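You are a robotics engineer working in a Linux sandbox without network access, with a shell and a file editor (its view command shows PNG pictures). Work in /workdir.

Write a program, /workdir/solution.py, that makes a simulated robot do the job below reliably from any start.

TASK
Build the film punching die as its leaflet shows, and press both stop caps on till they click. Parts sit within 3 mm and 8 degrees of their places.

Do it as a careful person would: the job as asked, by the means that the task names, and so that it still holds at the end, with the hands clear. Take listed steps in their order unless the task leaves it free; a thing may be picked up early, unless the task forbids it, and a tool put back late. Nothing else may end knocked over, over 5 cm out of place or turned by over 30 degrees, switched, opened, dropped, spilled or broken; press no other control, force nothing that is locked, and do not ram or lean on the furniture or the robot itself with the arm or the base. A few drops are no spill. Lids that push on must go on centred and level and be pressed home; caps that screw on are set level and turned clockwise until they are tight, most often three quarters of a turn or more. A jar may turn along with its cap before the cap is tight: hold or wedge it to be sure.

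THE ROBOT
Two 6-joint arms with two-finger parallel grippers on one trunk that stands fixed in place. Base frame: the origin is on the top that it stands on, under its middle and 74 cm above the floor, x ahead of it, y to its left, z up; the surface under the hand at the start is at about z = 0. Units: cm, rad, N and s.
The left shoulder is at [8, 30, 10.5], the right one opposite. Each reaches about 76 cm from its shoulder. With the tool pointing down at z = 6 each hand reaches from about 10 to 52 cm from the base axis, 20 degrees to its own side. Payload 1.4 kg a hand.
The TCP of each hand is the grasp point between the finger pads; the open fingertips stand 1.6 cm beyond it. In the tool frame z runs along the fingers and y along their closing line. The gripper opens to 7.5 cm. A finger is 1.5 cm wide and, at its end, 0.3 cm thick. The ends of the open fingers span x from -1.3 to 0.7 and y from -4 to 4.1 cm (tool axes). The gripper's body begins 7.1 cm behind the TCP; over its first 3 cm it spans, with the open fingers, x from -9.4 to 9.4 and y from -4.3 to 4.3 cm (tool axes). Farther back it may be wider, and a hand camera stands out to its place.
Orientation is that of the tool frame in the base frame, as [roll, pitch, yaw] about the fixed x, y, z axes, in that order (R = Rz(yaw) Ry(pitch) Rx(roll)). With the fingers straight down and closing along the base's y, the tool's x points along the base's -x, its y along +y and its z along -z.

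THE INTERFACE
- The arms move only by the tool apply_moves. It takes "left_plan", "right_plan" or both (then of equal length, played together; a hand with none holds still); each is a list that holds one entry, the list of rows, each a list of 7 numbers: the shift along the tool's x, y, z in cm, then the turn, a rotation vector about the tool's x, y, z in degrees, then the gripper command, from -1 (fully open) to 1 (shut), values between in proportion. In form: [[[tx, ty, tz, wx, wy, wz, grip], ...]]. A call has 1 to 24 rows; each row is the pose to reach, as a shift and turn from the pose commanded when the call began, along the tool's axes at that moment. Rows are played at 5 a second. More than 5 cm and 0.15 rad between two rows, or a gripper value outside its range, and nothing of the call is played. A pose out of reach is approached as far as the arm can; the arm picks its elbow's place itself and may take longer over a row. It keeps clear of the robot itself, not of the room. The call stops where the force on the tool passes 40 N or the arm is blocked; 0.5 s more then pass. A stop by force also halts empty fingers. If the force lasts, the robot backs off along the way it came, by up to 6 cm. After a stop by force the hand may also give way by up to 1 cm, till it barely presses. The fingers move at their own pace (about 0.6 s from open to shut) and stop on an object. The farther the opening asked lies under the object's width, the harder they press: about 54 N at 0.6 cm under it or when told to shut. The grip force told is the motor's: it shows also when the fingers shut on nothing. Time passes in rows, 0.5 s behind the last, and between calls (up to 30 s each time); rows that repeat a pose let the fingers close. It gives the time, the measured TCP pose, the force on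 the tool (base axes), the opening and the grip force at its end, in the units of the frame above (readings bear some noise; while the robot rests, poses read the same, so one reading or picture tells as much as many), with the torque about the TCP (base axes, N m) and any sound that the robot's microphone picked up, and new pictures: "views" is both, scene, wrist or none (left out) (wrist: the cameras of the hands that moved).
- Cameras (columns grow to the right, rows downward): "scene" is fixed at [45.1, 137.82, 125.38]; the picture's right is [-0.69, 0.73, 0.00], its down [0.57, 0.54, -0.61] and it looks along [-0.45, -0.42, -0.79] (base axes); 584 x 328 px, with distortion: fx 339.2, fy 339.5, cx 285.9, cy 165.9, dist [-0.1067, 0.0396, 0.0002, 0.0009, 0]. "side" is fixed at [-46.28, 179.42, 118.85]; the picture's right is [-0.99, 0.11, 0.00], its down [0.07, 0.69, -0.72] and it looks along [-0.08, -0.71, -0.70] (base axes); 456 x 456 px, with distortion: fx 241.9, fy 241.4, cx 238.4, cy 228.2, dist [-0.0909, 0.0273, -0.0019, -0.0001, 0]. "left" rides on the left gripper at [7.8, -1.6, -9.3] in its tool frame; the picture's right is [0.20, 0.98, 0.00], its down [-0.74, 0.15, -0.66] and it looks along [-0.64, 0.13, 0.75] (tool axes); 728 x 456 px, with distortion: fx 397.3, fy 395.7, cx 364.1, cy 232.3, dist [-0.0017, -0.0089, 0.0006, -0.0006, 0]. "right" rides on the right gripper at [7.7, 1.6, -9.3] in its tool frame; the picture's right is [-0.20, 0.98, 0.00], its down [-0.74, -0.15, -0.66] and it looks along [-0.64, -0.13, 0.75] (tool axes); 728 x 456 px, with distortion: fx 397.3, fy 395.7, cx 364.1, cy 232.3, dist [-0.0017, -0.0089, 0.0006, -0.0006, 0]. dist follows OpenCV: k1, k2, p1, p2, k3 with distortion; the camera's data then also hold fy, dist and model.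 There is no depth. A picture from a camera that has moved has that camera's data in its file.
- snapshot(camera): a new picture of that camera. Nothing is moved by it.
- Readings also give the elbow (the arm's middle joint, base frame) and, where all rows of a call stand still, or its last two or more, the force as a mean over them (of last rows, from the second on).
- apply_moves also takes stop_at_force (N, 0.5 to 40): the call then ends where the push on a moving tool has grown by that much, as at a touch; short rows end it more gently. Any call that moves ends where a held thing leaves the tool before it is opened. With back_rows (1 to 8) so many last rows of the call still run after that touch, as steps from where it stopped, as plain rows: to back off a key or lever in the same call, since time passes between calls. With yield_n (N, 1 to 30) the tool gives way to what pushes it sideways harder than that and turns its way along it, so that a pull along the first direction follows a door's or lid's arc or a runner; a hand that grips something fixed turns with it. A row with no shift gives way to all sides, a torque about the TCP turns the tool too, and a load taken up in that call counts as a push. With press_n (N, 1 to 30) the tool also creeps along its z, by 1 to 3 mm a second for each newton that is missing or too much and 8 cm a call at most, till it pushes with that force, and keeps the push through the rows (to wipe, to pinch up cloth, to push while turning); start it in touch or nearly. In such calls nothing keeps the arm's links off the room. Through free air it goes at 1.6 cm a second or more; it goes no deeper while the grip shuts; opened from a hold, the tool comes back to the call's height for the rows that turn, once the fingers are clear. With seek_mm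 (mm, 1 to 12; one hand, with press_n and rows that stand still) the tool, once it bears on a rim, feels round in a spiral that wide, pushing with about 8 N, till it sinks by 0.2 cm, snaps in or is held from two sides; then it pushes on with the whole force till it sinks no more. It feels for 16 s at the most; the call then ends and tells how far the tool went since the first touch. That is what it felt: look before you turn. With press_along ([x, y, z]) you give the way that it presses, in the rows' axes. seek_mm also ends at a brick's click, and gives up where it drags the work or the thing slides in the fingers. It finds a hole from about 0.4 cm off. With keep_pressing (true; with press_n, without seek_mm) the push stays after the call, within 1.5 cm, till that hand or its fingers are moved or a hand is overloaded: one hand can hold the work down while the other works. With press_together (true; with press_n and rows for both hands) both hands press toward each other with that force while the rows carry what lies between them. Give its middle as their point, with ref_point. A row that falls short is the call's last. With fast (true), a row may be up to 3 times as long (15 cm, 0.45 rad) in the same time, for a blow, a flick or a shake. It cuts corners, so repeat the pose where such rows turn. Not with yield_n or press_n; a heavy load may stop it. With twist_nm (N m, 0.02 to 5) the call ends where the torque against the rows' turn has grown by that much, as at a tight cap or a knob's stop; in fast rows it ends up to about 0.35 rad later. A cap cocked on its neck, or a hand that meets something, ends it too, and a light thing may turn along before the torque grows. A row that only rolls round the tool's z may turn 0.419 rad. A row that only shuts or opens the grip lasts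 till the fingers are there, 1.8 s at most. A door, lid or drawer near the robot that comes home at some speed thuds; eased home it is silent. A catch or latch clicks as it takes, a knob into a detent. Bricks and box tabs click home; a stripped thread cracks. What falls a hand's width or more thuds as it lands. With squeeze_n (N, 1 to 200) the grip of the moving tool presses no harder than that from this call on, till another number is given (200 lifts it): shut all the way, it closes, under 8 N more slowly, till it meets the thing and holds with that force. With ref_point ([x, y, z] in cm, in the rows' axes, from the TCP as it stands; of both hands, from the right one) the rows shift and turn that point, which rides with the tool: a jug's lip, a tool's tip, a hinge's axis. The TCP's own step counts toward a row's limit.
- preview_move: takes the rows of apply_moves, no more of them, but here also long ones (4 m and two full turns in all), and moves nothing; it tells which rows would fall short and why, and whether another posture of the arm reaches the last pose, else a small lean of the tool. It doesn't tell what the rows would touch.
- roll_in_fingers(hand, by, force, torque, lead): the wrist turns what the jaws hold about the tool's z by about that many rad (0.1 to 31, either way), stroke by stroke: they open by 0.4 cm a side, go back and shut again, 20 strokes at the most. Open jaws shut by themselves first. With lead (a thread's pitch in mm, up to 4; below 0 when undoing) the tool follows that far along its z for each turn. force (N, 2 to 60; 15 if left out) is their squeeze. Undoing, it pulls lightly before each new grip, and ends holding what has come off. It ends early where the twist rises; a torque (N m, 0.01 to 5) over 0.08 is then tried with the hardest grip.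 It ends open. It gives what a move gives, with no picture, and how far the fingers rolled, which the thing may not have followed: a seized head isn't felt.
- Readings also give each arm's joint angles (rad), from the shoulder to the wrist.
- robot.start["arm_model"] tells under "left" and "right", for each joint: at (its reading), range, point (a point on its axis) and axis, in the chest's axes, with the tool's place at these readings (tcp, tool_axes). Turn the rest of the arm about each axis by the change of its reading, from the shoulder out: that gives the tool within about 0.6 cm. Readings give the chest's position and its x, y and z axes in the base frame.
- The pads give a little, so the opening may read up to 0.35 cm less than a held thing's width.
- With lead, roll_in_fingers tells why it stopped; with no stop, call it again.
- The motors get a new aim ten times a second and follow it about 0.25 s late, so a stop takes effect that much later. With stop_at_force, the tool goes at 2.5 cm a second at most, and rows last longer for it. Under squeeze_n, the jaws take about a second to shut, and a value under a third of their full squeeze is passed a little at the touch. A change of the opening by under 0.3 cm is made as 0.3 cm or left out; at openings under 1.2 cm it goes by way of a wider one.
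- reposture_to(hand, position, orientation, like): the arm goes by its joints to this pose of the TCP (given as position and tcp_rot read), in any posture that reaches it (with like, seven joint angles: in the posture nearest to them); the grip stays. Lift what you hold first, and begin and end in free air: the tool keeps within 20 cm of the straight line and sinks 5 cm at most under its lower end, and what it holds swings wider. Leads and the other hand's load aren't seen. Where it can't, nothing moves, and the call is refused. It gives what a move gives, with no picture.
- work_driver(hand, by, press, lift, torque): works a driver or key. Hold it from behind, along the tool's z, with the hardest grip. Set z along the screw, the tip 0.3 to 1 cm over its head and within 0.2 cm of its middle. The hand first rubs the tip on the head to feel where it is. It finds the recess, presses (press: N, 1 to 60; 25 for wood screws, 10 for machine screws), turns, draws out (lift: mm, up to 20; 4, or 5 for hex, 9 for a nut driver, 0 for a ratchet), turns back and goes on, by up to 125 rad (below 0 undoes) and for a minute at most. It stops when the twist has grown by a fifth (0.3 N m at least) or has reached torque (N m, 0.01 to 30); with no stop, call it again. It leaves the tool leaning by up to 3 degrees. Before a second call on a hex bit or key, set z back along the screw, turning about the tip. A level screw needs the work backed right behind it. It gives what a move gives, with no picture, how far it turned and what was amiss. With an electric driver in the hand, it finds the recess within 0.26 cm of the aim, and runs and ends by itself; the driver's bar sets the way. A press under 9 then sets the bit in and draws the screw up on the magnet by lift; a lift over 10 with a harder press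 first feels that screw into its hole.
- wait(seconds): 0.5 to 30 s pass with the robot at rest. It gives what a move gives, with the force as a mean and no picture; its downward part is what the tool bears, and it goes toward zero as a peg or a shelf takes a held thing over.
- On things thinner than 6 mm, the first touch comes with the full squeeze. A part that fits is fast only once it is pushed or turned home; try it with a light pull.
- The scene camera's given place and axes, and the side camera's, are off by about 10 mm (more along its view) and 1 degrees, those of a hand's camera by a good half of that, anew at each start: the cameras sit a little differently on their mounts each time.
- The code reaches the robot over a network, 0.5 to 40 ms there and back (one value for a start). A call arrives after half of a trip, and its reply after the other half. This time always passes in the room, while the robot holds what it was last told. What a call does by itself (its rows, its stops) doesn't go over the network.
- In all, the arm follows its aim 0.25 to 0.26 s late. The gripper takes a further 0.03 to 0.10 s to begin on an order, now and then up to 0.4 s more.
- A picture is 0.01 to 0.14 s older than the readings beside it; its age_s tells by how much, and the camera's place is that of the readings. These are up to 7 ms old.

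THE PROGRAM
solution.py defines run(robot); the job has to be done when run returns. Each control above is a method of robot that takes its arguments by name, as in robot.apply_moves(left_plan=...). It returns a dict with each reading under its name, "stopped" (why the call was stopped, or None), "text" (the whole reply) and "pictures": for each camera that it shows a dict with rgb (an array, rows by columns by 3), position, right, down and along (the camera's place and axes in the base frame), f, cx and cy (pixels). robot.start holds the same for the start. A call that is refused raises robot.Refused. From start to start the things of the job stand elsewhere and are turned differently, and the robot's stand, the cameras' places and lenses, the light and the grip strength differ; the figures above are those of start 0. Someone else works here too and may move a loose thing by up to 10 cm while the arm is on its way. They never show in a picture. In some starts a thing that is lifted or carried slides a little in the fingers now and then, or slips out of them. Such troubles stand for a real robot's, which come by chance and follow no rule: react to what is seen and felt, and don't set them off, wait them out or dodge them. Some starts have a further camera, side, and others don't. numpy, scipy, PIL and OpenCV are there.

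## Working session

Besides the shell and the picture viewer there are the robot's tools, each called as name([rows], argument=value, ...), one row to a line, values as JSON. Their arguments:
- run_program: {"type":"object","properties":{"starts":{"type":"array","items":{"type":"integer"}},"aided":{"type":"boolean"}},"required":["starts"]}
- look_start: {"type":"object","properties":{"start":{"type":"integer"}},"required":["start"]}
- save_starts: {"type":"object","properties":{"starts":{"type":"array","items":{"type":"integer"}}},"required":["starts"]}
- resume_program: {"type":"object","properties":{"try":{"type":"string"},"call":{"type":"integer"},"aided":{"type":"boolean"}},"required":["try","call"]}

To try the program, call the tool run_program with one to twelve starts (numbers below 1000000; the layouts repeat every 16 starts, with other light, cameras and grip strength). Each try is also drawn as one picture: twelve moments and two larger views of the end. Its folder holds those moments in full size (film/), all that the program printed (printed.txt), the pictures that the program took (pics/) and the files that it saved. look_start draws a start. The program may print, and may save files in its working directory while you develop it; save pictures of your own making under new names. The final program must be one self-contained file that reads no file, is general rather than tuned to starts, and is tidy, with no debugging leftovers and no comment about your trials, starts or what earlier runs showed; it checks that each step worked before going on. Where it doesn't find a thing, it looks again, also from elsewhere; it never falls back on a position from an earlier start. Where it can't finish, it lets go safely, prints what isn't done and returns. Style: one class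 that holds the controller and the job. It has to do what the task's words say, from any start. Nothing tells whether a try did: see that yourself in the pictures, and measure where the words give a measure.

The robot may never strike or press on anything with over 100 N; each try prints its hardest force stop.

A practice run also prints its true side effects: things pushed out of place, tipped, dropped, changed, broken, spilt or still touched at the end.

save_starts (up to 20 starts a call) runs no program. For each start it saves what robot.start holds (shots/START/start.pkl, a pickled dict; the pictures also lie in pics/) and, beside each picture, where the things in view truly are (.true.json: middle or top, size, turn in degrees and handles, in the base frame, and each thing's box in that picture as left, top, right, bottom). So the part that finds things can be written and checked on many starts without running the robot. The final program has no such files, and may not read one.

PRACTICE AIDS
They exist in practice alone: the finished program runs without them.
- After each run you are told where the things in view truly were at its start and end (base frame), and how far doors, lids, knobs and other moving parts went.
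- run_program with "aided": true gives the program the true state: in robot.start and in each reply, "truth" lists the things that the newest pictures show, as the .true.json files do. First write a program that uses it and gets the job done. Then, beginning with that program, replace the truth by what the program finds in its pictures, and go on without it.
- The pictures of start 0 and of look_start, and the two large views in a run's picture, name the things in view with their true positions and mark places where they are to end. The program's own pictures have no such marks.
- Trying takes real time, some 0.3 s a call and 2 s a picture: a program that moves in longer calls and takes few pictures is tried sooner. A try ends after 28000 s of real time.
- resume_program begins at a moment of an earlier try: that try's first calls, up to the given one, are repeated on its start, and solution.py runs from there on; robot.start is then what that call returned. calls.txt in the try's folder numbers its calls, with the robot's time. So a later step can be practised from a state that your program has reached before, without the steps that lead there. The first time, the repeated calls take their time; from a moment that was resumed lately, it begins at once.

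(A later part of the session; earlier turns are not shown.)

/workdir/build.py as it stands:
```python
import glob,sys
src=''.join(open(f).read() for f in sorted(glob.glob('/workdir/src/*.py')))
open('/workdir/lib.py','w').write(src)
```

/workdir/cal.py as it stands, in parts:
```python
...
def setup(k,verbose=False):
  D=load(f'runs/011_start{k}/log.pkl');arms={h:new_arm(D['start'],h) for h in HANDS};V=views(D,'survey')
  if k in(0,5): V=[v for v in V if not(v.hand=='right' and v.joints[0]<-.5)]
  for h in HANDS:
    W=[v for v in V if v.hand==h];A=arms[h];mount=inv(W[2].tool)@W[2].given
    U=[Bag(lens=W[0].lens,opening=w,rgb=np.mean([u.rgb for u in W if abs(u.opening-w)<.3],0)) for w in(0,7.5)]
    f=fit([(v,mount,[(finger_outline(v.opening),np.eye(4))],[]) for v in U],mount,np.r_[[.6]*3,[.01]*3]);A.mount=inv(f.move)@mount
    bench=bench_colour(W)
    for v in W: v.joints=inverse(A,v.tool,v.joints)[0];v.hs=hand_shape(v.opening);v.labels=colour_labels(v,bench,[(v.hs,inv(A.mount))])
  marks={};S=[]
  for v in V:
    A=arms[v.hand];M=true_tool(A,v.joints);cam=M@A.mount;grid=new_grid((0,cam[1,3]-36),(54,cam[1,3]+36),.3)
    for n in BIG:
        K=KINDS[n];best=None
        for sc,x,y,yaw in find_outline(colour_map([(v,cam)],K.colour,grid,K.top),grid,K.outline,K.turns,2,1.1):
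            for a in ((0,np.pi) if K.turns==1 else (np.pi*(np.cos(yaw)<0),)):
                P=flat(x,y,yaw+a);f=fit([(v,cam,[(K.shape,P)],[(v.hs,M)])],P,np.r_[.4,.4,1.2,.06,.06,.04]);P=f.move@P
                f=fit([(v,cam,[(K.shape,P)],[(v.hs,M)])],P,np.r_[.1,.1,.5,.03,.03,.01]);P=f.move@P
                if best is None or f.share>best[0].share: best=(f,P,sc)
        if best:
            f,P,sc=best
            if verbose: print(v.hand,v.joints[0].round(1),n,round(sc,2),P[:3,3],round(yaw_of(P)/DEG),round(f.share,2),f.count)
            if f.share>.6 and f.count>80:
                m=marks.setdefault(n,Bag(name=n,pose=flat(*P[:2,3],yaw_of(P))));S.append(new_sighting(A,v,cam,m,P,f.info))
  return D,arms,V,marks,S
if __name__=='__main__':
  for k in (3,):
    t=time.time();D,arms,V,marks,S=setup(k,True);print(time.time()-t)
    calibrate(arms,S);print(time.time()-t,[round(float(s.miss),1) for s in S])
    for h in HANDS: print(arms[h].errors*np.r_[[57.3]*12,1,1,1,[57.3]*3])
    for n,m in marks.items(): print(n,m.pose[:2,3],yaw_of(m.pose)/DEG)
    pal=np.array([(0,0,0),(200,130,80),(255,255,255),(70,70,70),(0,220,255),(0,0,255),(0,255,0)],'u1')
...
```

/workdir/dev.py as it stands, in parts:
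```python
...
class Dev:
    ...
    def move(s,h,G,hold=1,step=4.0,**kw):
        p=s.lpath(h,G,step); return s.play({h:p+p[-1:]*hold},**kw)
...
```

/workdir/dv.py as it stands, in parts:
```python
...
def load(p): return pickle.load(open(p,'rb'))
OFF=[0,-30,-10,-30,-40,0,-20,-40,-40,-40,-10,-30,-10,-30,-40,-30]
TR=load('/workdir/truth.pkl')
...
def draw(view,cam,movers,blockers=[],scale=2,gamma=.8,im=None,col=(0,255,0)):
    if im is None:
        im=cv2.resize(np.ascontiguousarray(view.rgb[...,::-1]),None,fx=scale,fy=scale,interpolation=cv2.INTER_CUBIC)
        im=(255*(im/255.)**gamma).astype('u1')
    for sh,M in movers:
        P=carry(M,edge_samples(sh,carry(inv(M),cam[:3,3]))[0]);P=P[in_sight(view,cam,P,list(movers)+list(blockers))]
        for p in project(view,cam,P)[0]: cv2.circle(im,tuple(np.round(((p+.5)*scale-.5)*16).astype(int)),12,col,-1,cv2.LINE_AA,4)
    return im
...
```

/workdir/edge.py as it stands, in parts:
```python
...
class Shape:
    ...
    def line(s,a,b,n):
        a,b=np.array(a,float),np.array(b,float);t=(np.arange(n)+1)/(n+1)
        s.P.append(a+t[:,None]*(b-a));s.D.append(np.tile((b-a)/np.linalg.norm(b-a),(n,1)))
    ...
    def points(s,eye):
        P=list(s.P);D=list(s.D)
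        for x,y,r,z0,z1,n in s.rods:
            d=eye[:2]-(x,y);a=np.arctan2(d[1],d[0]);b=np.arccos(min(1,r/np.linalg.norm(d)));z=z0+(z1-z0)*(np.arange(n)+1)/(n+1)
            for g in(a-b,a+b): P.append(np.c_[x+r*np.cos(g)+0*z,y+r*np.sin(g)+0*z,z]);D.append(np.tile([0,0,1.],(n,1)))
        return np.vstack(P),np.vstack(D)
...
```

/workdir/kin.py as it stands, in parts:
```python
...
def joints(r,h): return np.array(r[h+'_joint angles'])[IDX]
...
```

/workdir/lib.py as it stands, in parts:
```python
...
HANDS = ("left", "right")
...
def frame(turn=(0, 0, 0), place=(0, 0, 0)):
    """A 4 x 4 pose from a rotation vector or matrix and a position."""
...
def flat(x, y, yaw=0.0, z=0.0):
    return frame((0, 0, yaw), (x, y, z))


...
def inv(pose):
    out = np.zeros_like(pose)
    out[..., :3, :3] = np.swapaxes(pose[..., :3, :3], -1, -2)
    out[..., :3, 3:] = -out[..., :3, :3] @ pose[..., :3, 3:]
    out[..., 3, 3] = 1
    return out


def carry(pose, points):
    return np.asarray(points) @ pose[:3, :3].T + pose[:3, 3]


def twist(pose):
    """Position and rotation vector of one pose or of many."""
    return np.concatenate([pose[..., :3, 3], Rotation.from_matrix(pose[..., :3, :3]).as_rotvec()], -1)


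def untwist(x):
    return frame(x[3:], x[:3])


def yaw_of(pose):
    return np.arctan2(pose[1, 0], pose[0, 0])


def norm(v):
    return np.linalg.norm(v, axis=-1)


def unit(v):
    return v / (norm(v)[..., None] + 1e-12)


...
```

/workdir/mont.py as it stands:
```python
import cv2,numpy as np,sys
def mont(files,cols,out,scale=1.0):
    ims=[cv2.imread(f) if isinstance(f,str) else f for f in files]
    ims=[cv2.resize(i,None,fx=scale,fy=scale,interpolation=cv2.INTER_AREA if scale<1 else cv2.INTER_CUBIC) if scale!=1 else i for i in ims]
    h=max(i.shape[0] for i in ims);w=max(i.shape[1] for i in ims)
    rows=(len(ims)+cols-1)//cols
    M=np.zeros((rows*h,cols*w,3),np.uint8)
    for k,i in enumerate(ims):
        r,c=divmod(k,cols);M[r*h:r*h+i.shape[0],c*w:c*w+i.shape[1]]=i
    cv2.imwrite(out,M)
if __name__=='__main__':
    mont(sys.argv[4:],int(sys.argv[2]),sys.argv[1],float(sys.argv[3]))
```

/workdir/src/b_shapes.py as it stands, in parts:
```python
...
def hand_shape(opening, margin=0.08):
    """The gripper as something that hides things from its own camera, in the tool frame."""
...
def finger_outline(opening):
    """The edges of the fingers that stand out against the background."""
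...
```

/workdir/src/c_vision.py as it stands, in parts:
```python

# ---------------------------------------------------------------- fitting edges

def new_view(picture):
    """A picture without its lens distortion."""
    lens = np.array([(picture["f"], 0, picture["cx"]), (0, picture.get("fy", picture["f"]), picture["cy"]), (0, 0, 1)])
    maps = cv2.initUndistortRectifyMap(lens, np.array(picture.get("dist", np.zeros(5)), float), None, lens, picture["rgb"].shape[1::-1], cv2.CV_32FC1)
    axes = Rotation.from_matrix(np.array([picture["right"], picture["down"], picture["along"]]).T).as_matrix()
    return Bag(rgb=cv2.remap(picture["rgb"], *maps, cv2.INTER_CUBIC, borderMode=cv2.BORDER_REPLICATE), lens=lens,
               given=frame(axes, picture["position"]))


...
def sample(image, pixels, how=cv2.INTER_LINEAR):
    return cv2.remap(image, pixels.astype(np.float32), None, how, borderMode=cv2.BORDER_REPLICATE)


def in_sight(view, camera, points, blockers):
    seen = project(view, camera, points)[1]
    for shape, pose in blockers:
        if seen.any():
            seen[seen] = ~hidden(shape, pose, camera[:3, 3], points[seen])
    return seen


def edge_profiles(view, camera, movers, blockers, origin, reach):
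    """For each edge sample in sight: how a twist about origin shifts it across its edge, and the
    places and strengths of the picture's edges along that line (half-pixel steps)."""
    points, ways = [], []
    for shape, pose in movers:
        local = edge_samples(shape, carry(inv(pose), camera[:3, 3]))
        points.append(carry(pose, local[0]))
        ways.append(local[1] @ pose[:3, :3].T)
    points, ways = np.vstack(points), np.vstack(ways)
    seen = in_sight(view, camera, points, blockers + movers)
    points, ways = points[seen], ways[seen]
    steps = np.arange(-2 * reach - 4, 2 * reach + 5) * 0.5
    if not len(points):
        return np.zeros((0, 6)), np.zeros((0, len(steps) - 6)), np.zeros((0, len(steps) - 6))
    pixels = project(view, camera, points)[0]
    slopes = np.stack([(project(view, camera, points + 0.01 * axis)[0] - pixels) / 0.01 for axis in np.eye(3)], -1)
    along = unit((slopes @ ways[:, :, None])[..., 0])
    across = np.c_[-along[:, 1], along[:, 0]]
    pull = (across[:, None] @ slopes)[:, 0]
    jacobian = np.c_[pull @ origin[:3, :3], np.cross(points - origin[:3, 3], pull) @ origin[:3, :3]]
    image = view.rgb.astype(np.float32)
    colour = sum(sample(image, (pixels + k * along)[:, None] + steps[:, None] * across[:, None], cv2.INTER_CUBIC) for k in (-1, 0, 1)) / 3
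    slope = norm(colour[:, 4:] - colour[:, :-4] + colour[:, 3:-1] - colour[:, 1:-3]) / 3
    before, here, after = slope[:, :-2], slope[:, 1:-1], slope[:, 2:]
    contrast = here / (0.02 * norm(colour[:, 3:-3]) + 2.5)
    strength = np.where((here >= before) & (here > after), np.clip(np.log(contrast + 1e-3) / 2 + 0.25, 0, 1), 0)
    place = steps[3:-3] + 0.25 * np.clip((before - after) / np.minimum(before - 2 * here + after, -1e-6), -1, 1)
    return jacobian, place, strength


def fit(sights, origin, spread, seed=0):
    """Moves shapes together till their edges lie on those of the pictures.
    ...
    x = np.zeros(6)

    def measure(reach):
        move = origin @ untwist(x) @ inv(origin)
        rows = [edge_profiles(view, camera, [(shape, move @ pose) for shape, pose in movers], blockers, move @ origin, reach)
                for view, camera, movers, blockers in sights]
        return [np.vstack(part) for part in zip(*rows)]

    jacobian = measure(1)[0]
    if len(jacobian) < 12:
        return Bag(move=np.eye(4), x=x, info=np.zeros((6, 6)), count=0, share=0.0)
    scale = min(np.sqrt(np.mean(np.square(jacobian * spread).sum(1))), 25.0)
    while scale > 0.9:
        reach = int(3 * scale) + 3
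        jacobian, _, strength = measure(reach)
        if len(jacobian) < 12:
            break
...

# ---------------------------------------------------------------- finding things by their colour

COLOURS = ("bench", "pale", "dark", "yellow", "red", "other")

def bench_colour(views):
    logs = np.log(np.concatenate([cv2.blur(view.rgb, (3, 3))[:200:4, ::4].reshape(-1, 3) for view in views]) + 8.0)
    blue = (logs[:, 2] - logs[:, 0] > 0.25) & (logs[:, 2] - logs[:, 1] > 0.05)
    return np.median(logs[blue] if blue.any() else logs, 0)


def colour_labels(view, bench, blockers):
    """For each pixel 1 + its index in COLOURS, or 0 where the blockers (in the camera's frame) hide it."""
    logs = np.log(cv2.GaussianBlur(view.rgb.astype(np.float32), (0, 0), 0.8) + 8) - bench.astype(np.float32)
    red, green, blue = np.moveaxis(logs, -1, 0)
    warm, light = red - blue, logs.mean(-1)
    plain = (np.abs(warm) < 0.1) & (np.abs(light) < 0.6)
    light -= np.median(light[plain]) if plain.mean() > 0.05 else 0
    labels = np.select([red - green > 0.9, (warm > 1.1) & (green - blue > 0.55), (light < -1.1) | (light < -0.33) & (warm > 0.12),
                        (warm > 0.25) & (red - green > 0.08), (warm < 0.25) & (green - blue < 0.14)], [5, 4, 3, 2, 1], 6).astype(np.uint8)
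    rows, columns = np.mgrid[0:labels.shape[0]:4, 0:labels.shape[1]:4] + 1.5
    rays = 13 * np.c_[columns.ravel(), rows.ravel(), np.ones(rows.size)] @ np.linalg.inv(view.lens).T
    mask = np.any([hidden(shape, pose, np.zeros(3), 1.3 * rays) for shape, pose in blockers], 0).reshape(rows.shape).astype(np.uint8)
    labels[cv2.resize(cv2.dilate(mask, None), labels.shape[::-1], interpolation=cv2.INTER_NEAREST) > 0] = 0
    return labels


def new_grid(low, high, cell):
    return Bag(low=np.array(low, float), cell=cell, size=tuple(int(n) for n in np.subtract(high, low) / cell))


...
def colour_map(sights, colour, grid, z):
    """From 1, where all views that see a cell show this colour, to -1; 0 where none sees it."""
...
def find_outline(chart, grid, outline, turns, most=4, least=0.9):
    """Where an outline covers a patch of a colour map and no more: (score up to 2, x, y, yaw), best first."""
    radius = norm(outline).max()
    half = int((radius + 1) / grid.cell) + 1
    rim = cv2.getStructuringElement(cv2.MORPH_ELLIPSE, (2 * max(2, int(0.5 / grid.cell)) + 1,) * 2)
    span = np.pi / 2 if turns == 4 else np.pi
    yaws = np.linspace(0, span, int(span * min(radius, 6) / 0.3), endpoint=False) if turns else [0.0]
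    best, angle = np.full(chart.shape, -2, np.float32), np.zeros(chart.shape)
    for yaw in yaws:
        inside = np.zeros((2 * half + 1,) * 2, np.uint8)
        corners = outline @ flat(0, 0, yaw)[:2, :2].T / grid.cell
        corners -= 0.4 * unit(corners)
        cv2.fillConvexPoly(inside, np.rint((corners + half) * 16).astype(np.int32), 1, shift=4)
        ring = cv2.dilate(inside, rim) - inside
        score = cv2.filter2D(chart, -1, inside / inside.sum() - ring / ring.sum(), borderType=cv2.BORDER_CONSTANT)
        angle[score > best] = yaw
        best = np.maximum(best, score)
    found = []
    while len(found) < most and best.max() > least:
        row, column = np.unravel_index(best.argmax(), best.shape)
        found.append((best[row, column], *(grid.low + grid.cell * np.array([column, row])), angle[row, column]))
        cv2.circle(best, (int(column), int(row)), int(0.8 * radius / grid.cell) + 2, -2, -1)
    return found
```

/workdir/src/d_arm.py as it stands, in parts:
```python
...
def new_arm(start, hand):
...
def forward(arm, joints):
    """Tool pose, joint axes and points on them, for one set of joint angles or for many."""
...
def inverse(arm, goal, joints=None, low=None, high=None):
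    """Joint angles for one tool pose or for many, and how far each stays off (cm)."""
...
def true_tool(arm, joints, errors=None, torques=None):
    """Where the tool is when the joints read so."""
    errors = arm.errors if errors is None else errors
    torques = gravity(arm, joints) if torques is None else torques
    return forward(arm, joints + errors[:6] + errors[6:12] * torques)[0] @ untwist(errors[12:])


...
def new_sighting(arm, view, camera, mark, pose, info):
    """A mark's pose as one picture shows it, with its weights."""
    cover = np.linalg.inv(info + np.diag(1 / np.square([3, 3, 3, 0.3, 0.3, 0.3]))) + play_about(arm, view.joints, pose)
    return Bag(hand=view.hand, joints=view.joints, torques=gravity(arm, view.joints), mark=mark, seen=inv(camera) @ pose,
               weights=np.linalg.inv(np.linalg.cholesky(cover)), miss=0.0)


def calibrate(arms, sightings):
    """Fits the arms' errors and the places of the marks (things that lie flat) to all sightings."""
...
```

View /workdir/v/a.png

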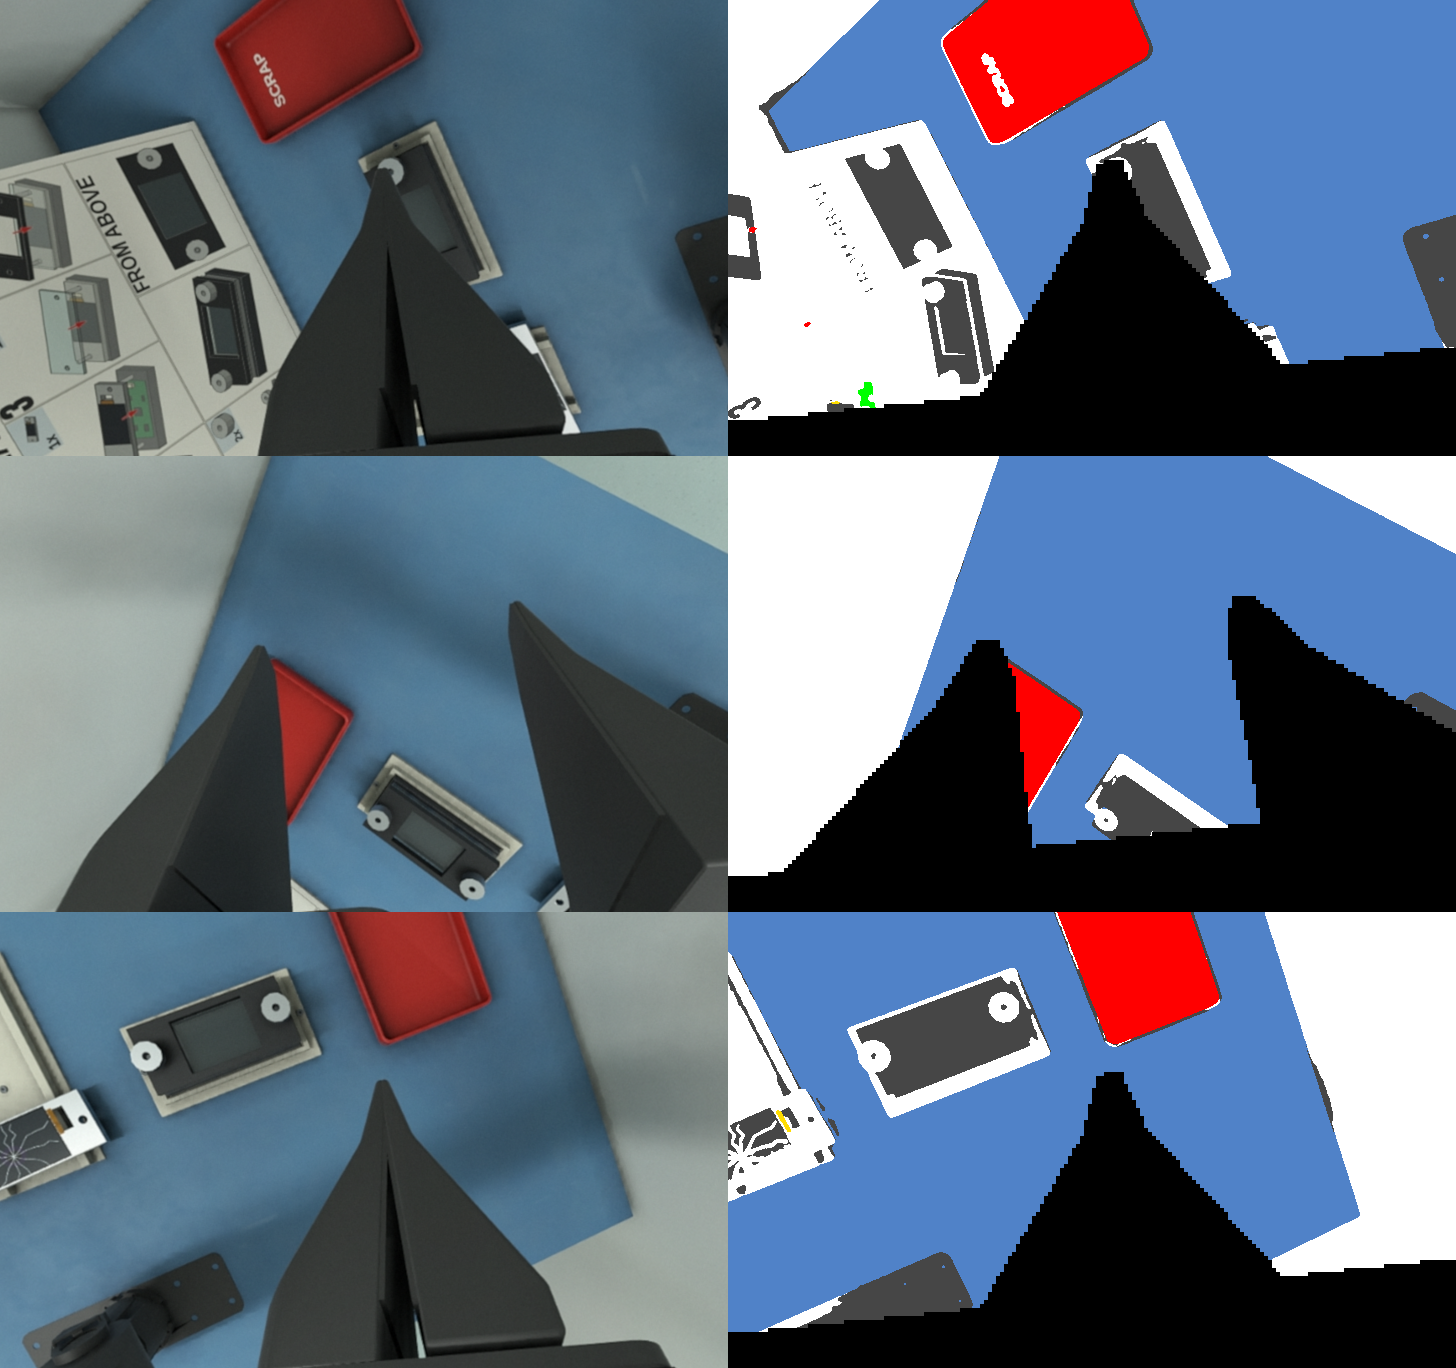

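```bash
cd /workdir; python3 - <<'E'
p='src/c_vision.py';s=open(p).read()
s=s.replace("""    places and strengths of the picture's edges along that line (half-pixel steps).\"\"\"""","""    places and strengths of the picture's clearest edges along that line.\"\"\"""")
s=s.replace("return np.zeros((0, 6)), np.zeros((0, len(steps) - 6)), np.zeros((0, len(steps) - 6))","return np.zeros((0, 6)), np.zeros((0, PEAKS)), np.zeros((0, PEAKS))")
s=s.replace("""    return jacobian, place, strength
""","""    best = np.argsort(-strength, 1)[:, :PEAKS]
    return jacobian, np.take_along_axis(place, best, 1), np.take_along_axis(strength, best, 1)
""")
s=s.replace("# ---------------------------------------------------------------- fitting edges\n","# ---------------------------------------------------------------- fitting edges\n\nPEAKS = 4\n\n")
s=s.replace("    image = view.rgb.astype(np.float32)\n    colour = sum(sample(image,","    colour = sum(sample(view.rgb,")
s=s.replace("cv2.remap(picture[\"rgb\"], *maps,","cv2.remap(picture[\"rgb\"].astype(np.float32), *maps,")
a=s.index("    jacobian = measure(1)[0]");b=s.index("\n\n# ---------------------------------------------------------------- finding")
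s=s[:a]+'''    def settle(starts, widths):
        """Runs all starts downhill at once on the edges found, and gives the best."""
        pairs = (jacobian[:, :, None] * jacobian[:, None]).reshape(-1, 36)
        for width in widths:
            miss = place - (starts @ jacobian.T)[..., None]
            match = strength * np.exp(-0.5 * np.square(miss / width))
            weight = match / (match.sum(-1, keepdims=True) + 0.15) / max(0.5, width) ** 2
            info = (weight.sum(-1) @ pairs).reshape(-1, 6, 6)
            slope = (weight * miss).sum(-1) @ jacobian - (x + starts) @ prior
            starts = starts + np.linalg.solve(info + prior, slope[..., None])[..., 0]
        match = np.sqrt(strength) * np.exp(-0.5 * np.square((place - (starts @ jacobian.T)[..., None]) / 0.7))
        best = (match.max(-1).sum(-1) - 0.5 * np.square((x + starts) / spread).sum(-1)).argmax()
        return starts[best], info[best], np.minimum(1.4 * match[best].max(-1), 1).mean()

    failed = Bag(move=np.eye(4), x=np.zeros(6), info=np.zeros((6, 6)), count=0, share=0.0)
    jacobian = measure(2)[0]
    if len(jacobian) < 12:
        return failed
    scale = np.clip(np.sqrt(np.mean(np.square(jacobian * spread).sum(1))), 1, 25)
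    for scale in (scale, max(1, scale / 3), 0):
        jacobian, place, strength = measure(int(2.5 * scale) + 4)
        if len(jacobian) < 12:
            return failed
        starts = np.zeros((60 if scale else 1, 6))
        if scale:
            cover = np.linalg.inv(prior + jacobian.T @ jacobian / (len(jacobian) * (1.5 * scale) ** 2))
            starts[1:] = random.standard_normal((len(starts) - 1, 6)) @ np.linalg.cholesky(cover).T
        step, info, share = settle(starts, np.geomspace(max(1.0, 0.45 * scale), 0.7, 7))
        x = x + step
    return Bag(move=origin @ untwist(x) @ inv(origin), x=x, info=info, count=len(place), share=share)
'''+s[b:]
s=s.replace("cv2.GaussianBlur(view.rgb.astype(np.float32), (0, 0), 0.8) + 8)","np.maximum(cv2.GaussianBlur(view.rgb, (0, 0), 0.8), 0) + 8)")
s=s.replace("reshape(-1, 3) for view in views]) + 8.0)","reshape(-1, 3) for view in views]).clip(0) + 8)")
s=s.replace("int(span * min(radius, 6) / 0.3)","int(span * min(radius / 0.2, 10))")
open(p,'w').write(s)
p='dv.py';s=open(p).read()
s=s.replace("np.ascontiguousarray(view.rgb[...,::-1])","np.ascontiguousarray(view.rgb[...,::-1]).clip(0,255).astype('u1')")
open(p,'w').write(s)
p='cal.py';s=open(p).read()
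s=s.replace("+36),.3)","+36),.4)").replace("""                f=fit([(v,cam,[(K.shape,P)],[(v.hs,M)])],P,np.r_[.1,.1,.5,.03,.03,.01]);P=f.move@P
""","").replace("f.share>.6","f.share>.75").replace("np.r_[.4,.4,1.2,.06,.06,.04]","np.r_[.5,.5,1.2,.06,.06,.04]")
s=s[:s.index("if __name__")]+'''if __name__=='__main__':
  for k in range(8):
    t=time.time();D,arms,V,marks,S=setup(k,k==3)
    calibrate(arms,S);print(k,round(time.time()-t),[s.hand[0]+s.mark.name[0]+str(round(float(s.miss))) for s in S])
    for h in HANDS: print(arms[h].errors*np.r_[[57.3]*12,1,1,1,[57.3]*3])
'''
open(p,'w').write(s)
E
python3 cal.py
```

```text
0 6 ['lb5', 'lg4', 'lb4', 'lr2', 'lt2', 'ld4', 'lb2', 'lr3', 'lt1', 'lr5', 'lb5', 'lr3', 'lt8', 'lb3', 'lb3', 'ld2', 'rr0', 'lg3']
[-1.14 -0.14 -1.17  1.55 -0.21  0.67  0.    0.15  0.13  0.85  0.84 -0.   -0.17  0.01 -0.19 -0.18  0.53 -0.01]
[-0.2  -0.31 -1.13  0.67 -0.28  1.11  0.    0.15  0.13  0.82  0.8  -0.    0.05  0.01 -0.05  0.01 -0.02  0.01]
1 7 ['rb16', 'rr2', 'rg1', 'ld3', 'lb3', 'lb1', 'lt2', 'lg1', 'lr1', 'lg1', 'lb2', 'lr1', 'lb2', 'lt1', 'rr2', 'rr1', 'rg1', 'rb1', 'rg2']
[-0.75 -0.76 -1.33  0.14  3.71 -2.73  0.    0.14  0.12  0.82  0.77 -0.   -0.12  0.03 -0.1   0.02  0.34  0.04]
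[ 1.1   0.19 -2.37 -2.53 -1.32  5.64  0.    0.15  0.1   0.73  0.69  0.   -0.15 -0.17 -0.06 -0.14  0.12  0.09]
2 7 ['rr1', 'lb6', 'lt5', 'lg1', 'lb3', 'lt5', 'ld7', 'lb3', 'lr3', 'lt5', 'lr2', 'lr3', 'lb2', 'lr3', 'lb2', 'lr3', 'lt6', 'lb4', 'lg4', 'lg1', 'ld3', 'rr1']
[-1.14 -0.95 -0.59  2.04  0.35 -0.57  0.    0.17  0.14  0.88  0.93 -0.   -0.16 -0.1  -0.18 -0.12  0.41  0.02]
[ 0.91 -0.37 -1.32 -0.19 -0.83  4.26  0.    0.15  0.12  0.8   0.77  0.   -0.01  0.03 -0.05  0.14 -0.02  0.06]
right 1.1 base 1.46 [29.26  7.98 -2.05] -1 0.95 253
right 1.1 rack 1.63 [ 27.91 -12.5   -0.61] -1 0.99 171
right 1.1 top plate 1.54 [40.33  8.34 -2.09] 89 1.0 173
right 1.1 die plate 1.2 [14.85 -0.08 -1.45] 140 0.93 207
right 0.6 rack 1.26 [ 34.68 -31.46  -0.1 ] 89 0.62 184
left -0.8 guide plate 1.49 [32.16 29.86 -2.06] 165 0.96 201
left -0.8 die plate 1.11 [47.92 64.61 -1.65] -3 0.53 201
right 0.0 rack 1.25 [ 33.29 -31.91  -1.22] -92 0.67 200
left -0.2 base 1.54 [26.21 11.7  -1.94] -3 0.92 279
left -0.2 rack 1.14 [26.34 14.89 -1.99] 177 0.51 200
left -0.2 top plate 1.24 [37.28 11.53 -2.59] 87 1.0 122
left -0.2 guide plate 1.58 [33.64 30.56 -1.3 ] 165 1.0 201
right -0.6 top plate 1.17 [ 28.55 -65.67  -0.47] 0 0.54 168
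right -0.6 die plate 1.18 [ 49.01 -61.42   3.25] -92 0.44 201
left 0.5 base 1.17 [27.77 11.24 -1.25] -3 0.9 174
left 0.5 rack 1.37 [27.81  7.98 -2.55] 177 0.56 177
left 0.5 top plate 1.72 [38.82 11.19 -1.33] 87 0.98 168
left 0.5 die plate 1.61 [13.09  3.75 -1.63] 138 0.92 201
left 1.0 base 1.16 [28.64 10.22 -0.45] -3 0.94 145
left 1.0 rack 1.35 [ 26.78 -10.16  -1.03] -3 0.99 161
left 1.0 die plate 1.68 [13.96  2.73 -0.9 ] 138 0.9 201
right -1.5 die plate 1.11 [ 26.43 -45.4    0.97] -92 0.44 207
left 1.2 base 1.57 [28.17 11.7  -0.75] -3 0.92 282
left 1.2 rack 1.59 [26.15 -8.63 -1.85] -3 0.97 192
right -0.9 base 1.26 [ 29.76 -28.16  -2.24] 89 0.47 279
right -0.9 rack 1.18 [ 32.73 -29.24  -1.48] 90 0.6 200
left 0.6 base 1.54 [26.53 12.39 -1.48] -3 0.8 269
left 0.6 rack 1.38 [26.48  9.05 -1.62] -2 0.48 209
left 0.6 top plate 1.56 [37.69 12.17 -2.34] 87 0.97 173
left 0.6 guide plate 1.36 [33.98 31.22 -0.48] 165 1.0 201
right -0.2 base 1.11 [ 49.33 -38.04   0.18] -1 0.4 287
right -0.2 rack 1.69 [ 24.62 -10.84  -1.82] -1 0.96 209
right -0.2 die plate 1.13 [ 51.83 -47.96  -0.46] 70 0.48 207
left 0.0 die plate 1.17 [46.51 50.68  0.78] -2 0.48 183
right 0.4 base 1.19 [ 25.62 -13.91  -0.56] -1 0.29 289
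right 0.4 rack 1.67 [ 25.73 -12.33  -1.73] -1 1.0 200
right 1.0 base 1.63 [27.36  7.52 -0.63] -1 0.56 284
right 1.0 rack 1.42 [27.09  4.68  0.64] 0 0.54 209
right 1.0 top plate 1.71 [39.73  7.93 -2.88] -91 0.96 173
right 1.0 guide plate 1.28 [35.19 26.42 -3.72] 167 0.99 198
left -1.2 die plate 1.11 [47.26 76.85  1.35] -87 0.47 207
3 8 ['rb1', 'rr2', 'rt1', 'rd2', 'lg4', 'lb3', 'lt6', 'lg2', 'lb1', 'lt2', 'ld2', 'lb2', 'lr3', 'ld3', 'lb2', 'lr3', 'lb5', 'lt6', 'lg3', 'rr4', 'rr1', 'rt1058', 'rg4']
[-0.9  -0.48 -1.5   0.26 -0.97  3.43  0.    0.14  0.12  0.8   0.69 -0.   -0.22 -0.17 -0.18 -0.17  0.45 -0.04]
[-0.7  -0.59 -1.26 -1.29 -3.1  -1.28  0.    0.14  0.13  0.75  0.57  0.   -0.27  0.05 -0.16  0.11  0.32 -0.02]
4 7 ['rb1', 'rr2', 'rt2', 'rg2', 'rd1', 'rr3', 'ld5', 'ld4', 'lb4', 'lt1010', 'lg3', 'ld3', 'lb3', 'lr2', 'lg1', 'lb3', 'lt1118', 'rr4', 'lb3', 'ld5', 'rr4', 'rb5', 'rr2', 'rt996', 'rb3', 'rt823', 'rg2']
[ 0.36 -0.36 -0.64  1.51  2.4  -1.53  0.    0.16  0.14  0.84  0.69 -0.   -0.14 -0.12 -0.17  0.21  0.29  0.03]
[ 2.23  0.59 -1.99 -0.66  0.79 -3.19  0.    0.14  0.11  0.77  0.57 -0.   -0.07  0.12 -0.11 -0.14  0.31 -0.05]
5 5 ['lb3', 'ld2', 'lb3', 'lr2', 'lt7', 'lr3', 'lr3', 'lb3', 'lr3', 'lb2', 'lg1', 'lt1', 'lg2', 'ld1', 'rr0', 'lg1']
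[ 0.44 -0.18 -1.86  0.05 -0.34 -0.53  0.    0.14  0.11  0.84  0.7  -0.   -0.17 -0.05 -0.16 -0.16  0.45  0.01]
[-0.64  0.23 -0.75  1.45  1.07  0.67  0.    0.15  0.14  0.84  0.81 -0.    0.03  0.03 -0.08  0.02 -0.04  0.01]
6 6 ['rr1', 'rt1', 'lg4', 'lb6', 'ld3', 'lb1', 'ld3', 'lr2', 'lt2', 'lr2', 'lb2', 'lb2', 'lr1', 'lt5', 'lg1', 'rr2', 'rr1', 'rt1']
[ 0.8  -0.05 -2.14 -1.62  0.43 -0.09  0.    0.15  0.1   0.74  0.83 -0.   -0.14 -0.07 -0.1  -0.08  0.38  0.01]
[-0.12  0.05 -1.56 -1.05  0.4  -2.2   0.    0.15  0.12  0.77  0.65  0.   -0.04  0.02 -0.05 -0.08  0.14 -0.03]
7 7 ['rr2', 'rt5', 'lg4', 'rr3', 'rt3', 'lg2', 'ld4', 'rr3', 'lb2', 'ld1', 'lb2', 'lt2', 'lr2', 'lg2', 'lb3', 'lt1', 'lg2', 'ld3', 'rr11', 'lb2', 'ld3', 'rr5', 'rb2', 'rr2', 'rt3', 'rb4', 'rt2', 'rd2']
[-0.22 -0.51 -0.76  2.26 -1.77  2.4   0.    0.14  0.13  0.88  0.73 -0.   -0.14 -0.06 -0.19 -0.04  0.49 -0.03]
[ 0.38 -0.48 -0.48  2.34 -0.18 -5.72  0.    0.15  0.14  0.88  0.93 -0.   -0.04  0.17 -0.14  0.06  0.12 -0.1 ]
```

```bash
cd /workdir; df -h /workdir | tail -1; du -sh runs; cat runs/011_start1/calls.txt | head -8; ls runs/011_start1/pics | head -14
cat > src/e_control.py <<'E'


# ---------------------------------------------------------------- the controller and the job

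HOME = np.array([0.0, -0.3, 1.62, 1.44, 1.57, 0.0])
# Views from above: the side that the camera looks to, and the arm's heading (inward is positive).
SWEEP = ((1, -0.2), (1, 0.4), (1, 0.85), (-1, 1.15), (-1, 0.6), (-1, 0.0))
OUTER_SWEEP = ((-1, -0.6), (-1, -1.2), (1, -1.5), (1, -0.85))
MARKS = ("base", "rack", "die plate", "guide plate", "top plate")
LOOSE = ("top plate", "guide plate", "die plate", "window punch", "spring", "spring", "cap", "cap", "square punch", "pilot punch")
GOOD_FIT = 0.75


def overhead(side, heading):
    return HOME + (heading, 0, 0, 0, -0.43 * side, 1.9 * side)


def nearest_alike(name, pose, to):
    """Of the poses in which a thing looks the same, the one turned most like another."""
    turned = yaw_of(inv(pose) @ to)
    step = 2 * np.pi / KINDS[name].turns if KINDS[name].turns else 1e-9
    return pose @ flat(0, 0, np.rint(turned / step) * step)


class DieBuilder:
    def __init__(self, robot):
        self.robot = robot
        self.arms = {hand: new_arm(robot.start, hand) for hand in HANDS}
        self.things, self.sightings, self.heard = [], [], ""
        self.read(robot.start)
        for hand, arm in self.arms.items():
            arm.hand, arm.aim, arm.grip, arm.held, arm.bench = hand, arm.joints, -1.0, None, None
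            arm.mount = inv(forward(arm, arm.joints)[0]) @ new_view(robot.start["pictures"][hand]).given

    # ------------------------------------------------------------ moving

    def read(self, reply):
        self.reply = reply
        self.heard += reply.get("text", "")
        for hand, arm in self.arms.items():
            if hand + "_position" in reply:
                pose = frame(Rotation.from_euler("xyz", reply[hand + "_tcp_rot"]).as_matrix(), reply[hand + "_position"])
                arm.joints = inverse(arm, pose, np.array(reply[hand + "_joint angles"])[JOINTS], arm.low - 0.1, arm.high + 0.1)[0]
                arm.opening, arm.force = reply[hand + "_gripper_width"], np.array(reply[hand + "_ft_force"])

    @staticmethod
    def rows(arm, start, path):
        steps = twist(inv(forward(arm, start)[0]) @ forward(arm, np.array(path))[0])
        return [[[*map(float, step[:3]), *map(float, step[3:] / DEG), arm.grip] for step in steps]]

    def play(self, arm, path, **options):
        """Plays a list of joint angles, one a row. True if the arm was not stopped on the way."""
        for first in range(0, len(path), 24):
            part = path[first:first + 24]
            self.read(self.robot.apply_moves(**{arm.hand + "_plan": self.rows(arm, arm.aim, part)}, views="none", **options))
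            if self.reply["stopped"] or "out of reach" in self.reply["text"]:
                arm.aim = arm.joints
                return False
            arm.aim = part[-1]
        return True

    @staticmethod
    def swing(arm, start, end, pace=1.0):
        """Rows that turn the joints evenly from start to end, easing in and out."""
        poses = forward(arm, np.linspace(start, end, 21))[0]
        steps = twist(inv(poses[:-1]) @ poses[1:])
        count = int(20 * 1.3 * max(norm(steps[:, :3]).max() / 4.8, norm(steps[:, 3:]).max() / 0.145) / pace) + 1
        speed = np.minimum(1, np.minimum(np.arange(count) + 1, count - np.arange(count)) / (1 + min(3, count // 4)))
        return [start + (end - start) * part for part in np.cumsum(speed) / speed.sum()]

    @staticmethod
    def line(arm, start, end, step=1.5):
        """Rows that take the tool straight from start to end."""
        first, last = forward(arm, np.array([start, end]))[0]
        whole = twist(inv(first) @ last)
        parts = np.linspace(0, 1, int(max(norm(whole[:3]) / step, norm(whole[3:]) / 0.08)) + 2)[1:]
        poses = np.array([first @ untwist(whole * part) for part in parts])
        return list(inverse(arm, poses, start + np.outer(parts, end - start), arm.low - 0.1, arm.high + 0.1)[0])

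    def open_to(self, arm, opening, **options):
        arm.grip = float(np.clip(1 - opening / 3.75, -1, 1))
        self.play(arm, [arm.aim] * 4, **options)

    # ------------------------------------------------------------ looking

    def look(self, arm):
        """A picture of the resting hand's camera, with the place that the calibration gives it."""
        view = new_view(self.robot.snapshot(camera=arm.hand)["pictures"][arm.hand])
        view.hand, view.joints, view.opening, view.labels = arm.hand, arm.joints, arm.opening, None
        view.riders = [(hand_shape(arm.opening), np.eye(4))] + ([(arm.held.kind.shape, arm.hold)] if arm.held else [])
        self.settle_view(view)
        return view

    def settle_view(self, view):
        view.tool = true_tool(self.arms[view.hand], view.joints)
        view.camera = view.tool @ self.arms[view.hand].mount

    def labelled(self, view):
        if view.labels is None:
            arm = self.arms[view.hand]
            view.labels = colour_labels(view, arm.bench, [(shape, inv(arm.mount) @ pose) for shape, pose in view.riders])
        return view, view.camera

    def sight(self, view, movers, without=()):
        """What fit takes: these shapes in a view, with the hand and the other things in front of them."""
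        blockers = [(shape, view.tool @ pose) for shape, pose in view.riders]
        blockers += [(t.kind.shape, t.pose) for t in self.things if t.state not in ("held", "lost") and all(t is not other for other in without)
                     and min(norm(t.pose[:2, 3] - pose[:2, 3]) for _, pose in movers) < 22]
        return view, view.camera, movers, blockers

    def fit_thing(self, view, name, pose, spread, without=()):
        found = fit([self.sight(view, [(KINDS[name].shape, pose)], without)], pose, np.array(spread))
        found.pose = found.move @ pose
        return found

    def named(self, name, state=None):
        return [t for t in self.things if t.name == name and state in (None, t.state)]

    def add_thing(self, name, pose, state="loose"):
        self.things.append(Bag(name=name, kind=KINDS[name], pose=pose, state=state, mark=Bag(pose=pose)))
        return self.things[-1]

    def note_sighting(self, view, thing, found):
        self.sightings.append(new_sighting(self.arms[view.hand], view, view.camera, thing.mark, found.pose, found.info))

    def recalibrate(self):
        """Fits the arms and marks anew; what sits on the base or the rack goes along with it."""
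        calibrate(self.arms, self.sightings)
        for thing in self.things:
            if thing.name in MARKS and thing.state in ("fixed", "loose") and thing.mark:
                for rider in self.things:
                    if getattr(rider, "on", None) is thing:
                        rider.pose = thing.mark.pose @ inv(thing.pose) @ rider.pose
                thing.pose = thing.mark.pose

    # ------------------------------------------------------------ the survey

    def sweep(self, arm, stations):
        views = []
        for k, station in enumerate(stations):
            arm.grip = 1.0 if k % 2 else -1.0
            goal = overhead(*station)
            if self.play(arm, self.swing(arm, arm.aim, goal) + [goal] * 2):
                views.append(self.look(arm))
        return views

    def find_mount(self, arm, views):
        """Finds where the camera sits on the hand from the outline of the fingers, open and shut."""
        mount = inv(forward(arm, views[0].joints)[0]) @ views[0].given
        sights = []
        for group in ([v for v in views if v.opening > 5], [v for v in views if v.opening < 5]):
            mean = Bag(lens=group[0].lens, rgb=np.mean([v.rgb for v in group], 0))
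            sights.append((mean, mount, [(finger_outline(np.mean([v.opening for v in group])), np.eye(4))], []))
        best = max((fit(sights, mount, np.array([0.7] * 3 + [0.6 * DEG] * 3), seed) for seed in range(3)), key=lambda found: found.share)
        arm.mount, arm.bench = inv(best.move) @ mount, bench_colour(views)

    def spot_marks(self, views):
        """Seeks the large things in each view by itself, as long as the arms are not calibrated."""
        for view in views:
            self.settle_view(view)
            grid = new_grid((0, view.camera[1, 3] - 36), (54, view.camera[1, 3] + 36), 0.4)
            for name in MARKS:
                kind = KINDS[name]
                chart = colour_map([self.labelled(view)], kind.colour, grid, kind.top)
                fits = [self.fit_thing(view, name, flat(x, y, yaw + flip), (0.5, 0.5, 1.2, 0.06, 0.06, 0.04), self.things)
                        for _, x, y, yaw in find_outline(chart, grid, kind.outline, kind.turns, 2, 1.1) for flip in (0, np.pi)[:3 - kind.turns]]
                found = max(fits, key=lambda f: f.share * (f.count > 90), default=None)
                if found and found.share > GOOD_FIT + 0.03 and found.count > 90:
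                    known = self.named(name)
                    pose = nearest_alike(name, found.pose, known[0].pose if known else np.eye(4))
                    thing = known[0] if known else self.add_thing(name, flat(*pose[:2, 3], yaw_of(pose)), "fixed" if name in MARKS[:2] else "loose")
                    self.note_sighting(view, thing, self.fit_thing(view, name, pose, (0.05, 0.05, 0.1, 0.005, 0.005, 0.005), self.things))

    def measure_marks(self, view, slack=1.0):
        """Notes where a view shows the large things whose places are known."""
        for thing in self.things:
            if thing.name in MARKS and thing.state in ("fixed", "loose") and thing.mark and norm(thing.pose[:2, 3] - view.camera[:2, 3]) < 45:
                found = self.fit_thing(view, thing.name, thing.pose, slack * np.array([0.3, 0.3, 0.3, 0.012, 0.012, 0.012]), [thing])
                if found.share > GOOD_FIT and found.count > 70:
                    self.note_sighting(view, thing, found)

    def bench_beyond(self, arm, station, views):
        """Whether the views show bench under and beyond the place of the hand at a station."""
        place = forward(arm, overhead(*station))[0][:2, 3]
        place = place + 7 * unit(place - arm.points[0, :2])
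        return colour_map([self.labelled(v) for v in views], "bench", new_grid(place - 6, place + 6, 0.5), 0).mean() > 0

    def survey(self):
        """Looks over the bench with both hands and calibrates them on what they see."""
        views = []
        for arm in self.arms.values():
            self.play(arm, self.swing(arm, arm.aim, HOME))
        for arm in self.arms.values():
            own = self.sweep(arm, SWEEP)
            if arm.bench is None:
                self.find_mount(arm, own)
            self.spot_marks(own)
            if any(np.sign(arm.points[0, 1]) * base.pose[1, 3] > 15 for base in self.named("base")):
                for station in OUTER_SWEEP:
                    if not self.bench_beyond(arm, station, own):
                        break
                    own += self.sweep(arm, [station])
                self.spot_marks(own[len(SWEEP):])
            self.play(arm, self.swing(arm, arm.aim, HOME))
            views += own
        if self.sightings:
            self.recalibrate()
            self.sightings = []
            for view in views:
                self.settle_view(view)
                self.measure_marks(view, 1.5)
            self.recalibrate()
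        for view in views:
            self.settle_view(view)
        return views

    # ------------------------------------------------------------ finding the parts

    def candidates(self, name, views, grid, without=()):
        """Places where the views show such a part standing free on the bench: (merit, pose), best first."""
        kind, sights = KINDS[name], [self.labelled(view) for view in views]
        chart, bench = (colour_map(sights, colour, grid, z) for colour, z in ((kind.colour, kind.top), ("bench", 0.5)))
        out = []
        for score, x, y, yaw in find_outline(chart, grid, kind.outline, kind.turns, 10, 0.7):
            around = carry(flat(x, y, yaw), np.c_[kind.outline + 1.5 * unit(kind.outline), np.zeros(len(kind.outline))])[:, :2]
            if sample(bench, (around[None] - grid.low) / grid.cell).mean() < -0.3:
                continue
            near = sorted(views, key=lambda view: norm(view.camera[:2, 3] - (x, y)))
            for flip in (0, np.pi)[:1 + (kind.turns == 1)]:
                pose = flat(x, y, yaw + flip)
                fits = [self.fit_thing(view, name, pose, (0.3, 0.3, 0.1, 0.003, 0.003, 0.1 if kind.turns else 1e-3), without)
                        for view in near if in_sight(view, view.camera, pose[None, :3, 3], [])[0]]
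                fits = [f for f in fits if f.count]
                if fits:
                    weights = np.array([f.count * (0.01 + f.share) ** 4 for f in fits])
                    move = np.average([f.x for f in fits], 0, weights)
                    share = np.average([f.share for f in fits], weights=[f.count for f in fits])
                    out.append((score / 2 + share, pose @ flat(move[0], move[1], move[5])))
        return sorted(out, key=lambda item: -item[0])
E
cat > t.py <<'E'
from cal import *
for k in range(8):
    D=load(f'runs/011_start{k}/log.pkl')
    B=DieBuilder(Bag(start=D['start']));V=views(D,'survey')
    V=[v for v in V if v.joints[0]>-.3 or v.hand=='left']
    for v in V: v.labels=None;v.riders=[(hand_shape(v.opening),np.eye(4))];v.joints=inverse(B.arms[v.hand],v.tool,v.joints)[0]
    for h in HANDS: B.find_mount(B.arms[h],[v for v in V if v.hand==h])
    t=time.time();B.spot_marks(V);B.recalibrate();n=len(B.sightings);B.sightings=[]
    for v in V: B.settle_view(v);B.measure_marks(v,1.5)
    B.recalibrate()
    for v in V: B.settle_view(v)
    print('==',k,n,len(B.sightings),[t.name for t in B.things],round(time.time()-t))
    base=B.named('base')[0].pose;W=flat(27.5,40.5+OFF[k])@inv(base);grid=new_grid((0,base[1,3]-48),(60,base[1,3]+40),.15)
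    for name in('window punch','spring','cap','square punch','pilot punch'):
        t=time.time();out=''
        for m,P in B.candidates(name,V,grid)[:4]:
            p=(W@P)[:2,3];near=min(TR[k],key=lambda t:norm(np.array(t['centre'][:2])-p));d=norm(np.array(near['centre'][:2])-p)
            out+=f" {m:.2f}:{near['name'].split()[-2][:3] if d<1.5 else p.round()}{'' if d>1.5 else '(%.2f)'%d}"
        print(name,out,round(time.time()-t,1))
E
python3 t.py
```

```text
/dev/vda        252G  2.8G   79G   4% /
1.3G	runs
1 1.8 s apply_moves
2 7.1 s apply_moves
3 8.2 s apply_moves
4 10.3 s apply_moves
5 12.5 s apply_moves
6 14.6 s apply_moves
7 16.7 s apply_moves
8 22.4 s apply_moves
000_left.json
000_left.png
000_right.json
000_right.png
000_scene.json
000_scene.png
000_side.json
000_side.png
004_left.json
004_left.png
004_right.json
004_right.png
005_left.json
005_left.png
== 0 18 26 ['base', 'guide plate', 'rack', 'die plate', 'top plate'] 6
window punch  1.62:win(0.06) 1.02:[24. -4.] 0.80:[52. 28.] 0.77:[52. 22.] 1.2
spring  1.61:die(0.20) 1.54:die(0.17) 0.2
cap  1.42:sto(0.23) 1.37:sto(0.35) 0.69:[ 3. 39.] 0.3
square punch  1.57:squ(0.19) 0.95:pil(0.09) 0.94:win(0.98) 0.92:win(1.02) 0.6
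pilot punch  1.53:pil(0.20) 1.12:squ(0.17) 0.87:win(1.32) 0.83:win(1.29) 0.5
== 1 19 35 ['base', 'rack', 'guide plate', 'die plate', 'top plate'] 7
window punch  1.63:win(0.14) 0.94:[24.  2.] 0.92:[ 24. -24.] 0.84:[10. 38.] 1.0
spring  1.59:die(0.04) 1.58:die(0.12) 0.3
cap  1.63:sto(0.06) 1.51:sto(0.08) 0.69:[40. 38.] 0.3
square punch  1.65:squ(0.11) 0.95:win(0.76) 0.94:pil(0.21) 0.90:win(0.93) 0.8
pilot punch  1.63:pil(0.10) 1.04:squ(0.26) 0.87:win(1.18) 0.84:win(1.36) 0.5
== 2 22 31 ['rack', 'base', 'guide plate', 'top plate', 'die plate'] 7
window punch  1.57:win(0.06) 1.00:[ 24. -14.] 0.85:[52. 28.] 0.82:[52. 30.] 1.1
spring  1.48:die(0.15) 1.45:die(0.12) 0.84:[21. 47.] 0.3
cap  1.52:sto(0.09) 1.42:sto(0.20) 0.3
square punch  1.52:squ(0.05) 1.03:pil(0.37) 0.91:win(1.00) 0.87:win(0.94) 0.9
pilot punch  1.62:pil(0.19) 1.11:squ(0.23) 0.80:win(1.28) 0.78:win(1.45) 0.6
== 3 23 40 ['base', 'rack', 'die plate', 'top plate', 'guide plate'] 8
window punch  1.57:win(0.16) 1.11:[ 24. -34.] 0.93:[ 24. -24.] 0.68:[52. 12.] 0.8
spring  1.53:die(0.19) 1.51:die(0.32) 0.2
cap  1.49:sto(0.21) 1.39:sto(0.02) 0.82:[ 1. 30.] 0.3
square punch  1.49:squ(0.12) 0.92:pil(0.21) 0.86:[ 23. -31.] 0.85:win(0.85) 0.8
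pilot punch  1.29:pil(0.09) 1.10:squ(0.31) 0.96:[ 23. -29.] 0.89:[ 23. -28.] 0.6
== 4 25 37 ['base', 'rack', 'die plate', 'guide plate', 'top plate'] 7
window punch  1.56:win(0.39) 0.91:[ 59. -22.] 0.89:[ 24. -43.] 0.80:[ 50. -47.] 0.8
spring  1.50:die(0.14) 1.47:die(0.09) 0.2
cap  1.48:sto(0.27) 1.46:sto(0.20) 0.2
square punch  1.52:squ(0.22) 1.01:[ 28. -45.] 0.94:pil(0.34) 0.93:[ 59. -21.] 0.6
pilot punch  1.41:pil(0.33) 1.02:squ(0.13) 0.98:[ 23. -40.] 0.90:[ 28. -46.] 0.4
== 5 16 22 ['base', 'die plate', 'rack', 'top plate', 'guide plate'] 6
window punch  1.67:win(0.18) 1.00:[24. -5.] 0.97:[24.  5.] 0.84:[49. 55.] 1.0
spring  1.59:die(0.20) 1.39:die(0.27) 0.2
cap  1.54:sto(0.11) 1.51:sto(0.15) 0.2
square punch  1.59:squ(0.16) 1.17:pil(0.18) 0.92:win(1.10) 0.91:win(1.01) 0.7
pilot punch  1.47:pil(0.13) 1.14:squ(0.02) 0.90:win(1.40) 0.83:win(1.24) 0.5
== 6 18 35 ['rack', 'top plate', 'guide plate', 'base', 'die plate'] 6
window punch  1.77:win(0.14) 1.05:[ 24. -24.] 0.82:[11. 56.] 0.79:[-0. 56.] 0.9
spring  1.61:die(0.18) 1.53:die(0.07) 0.2
cap  1.52:sto(0.05) 1.51:sto(0.19) 0.2
square punch  1.52:squ(0.15) 1.00:pil(0.20) 1.00:[-0.  5.] 0.98:win(0.74) 0.8
pilot punch  1.60:pil(0.07) 1.11:squ(0.22) 0.88:[-0.  5.] 0.86:win(1.19) 0.5
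== 7 28 40 ['base', 'rack', 'top plate', 'guide plate', 'die plate'] 7
window punch  1.52:win(0.24) 0.95:[ 24. -35.] 0.72:[51. 21.] 0.6
spring  1.56:die(0.21) 1.53:die(0.13) 0.2
cap  1.53:sto(0.31) 1.35:sto(0.15) 0.85:[  5. -43.] 0.2
square punch  1.29:squ(0.30) 0.98:pil(0.09) 0.89:win(0.99) 0.88:win(1.14) 0.6
pilot punch  1.36:pil(0.08) 1.03:squ(0.62) 0.83:win(1.41) 0.76:win(1.05) 0.3
```

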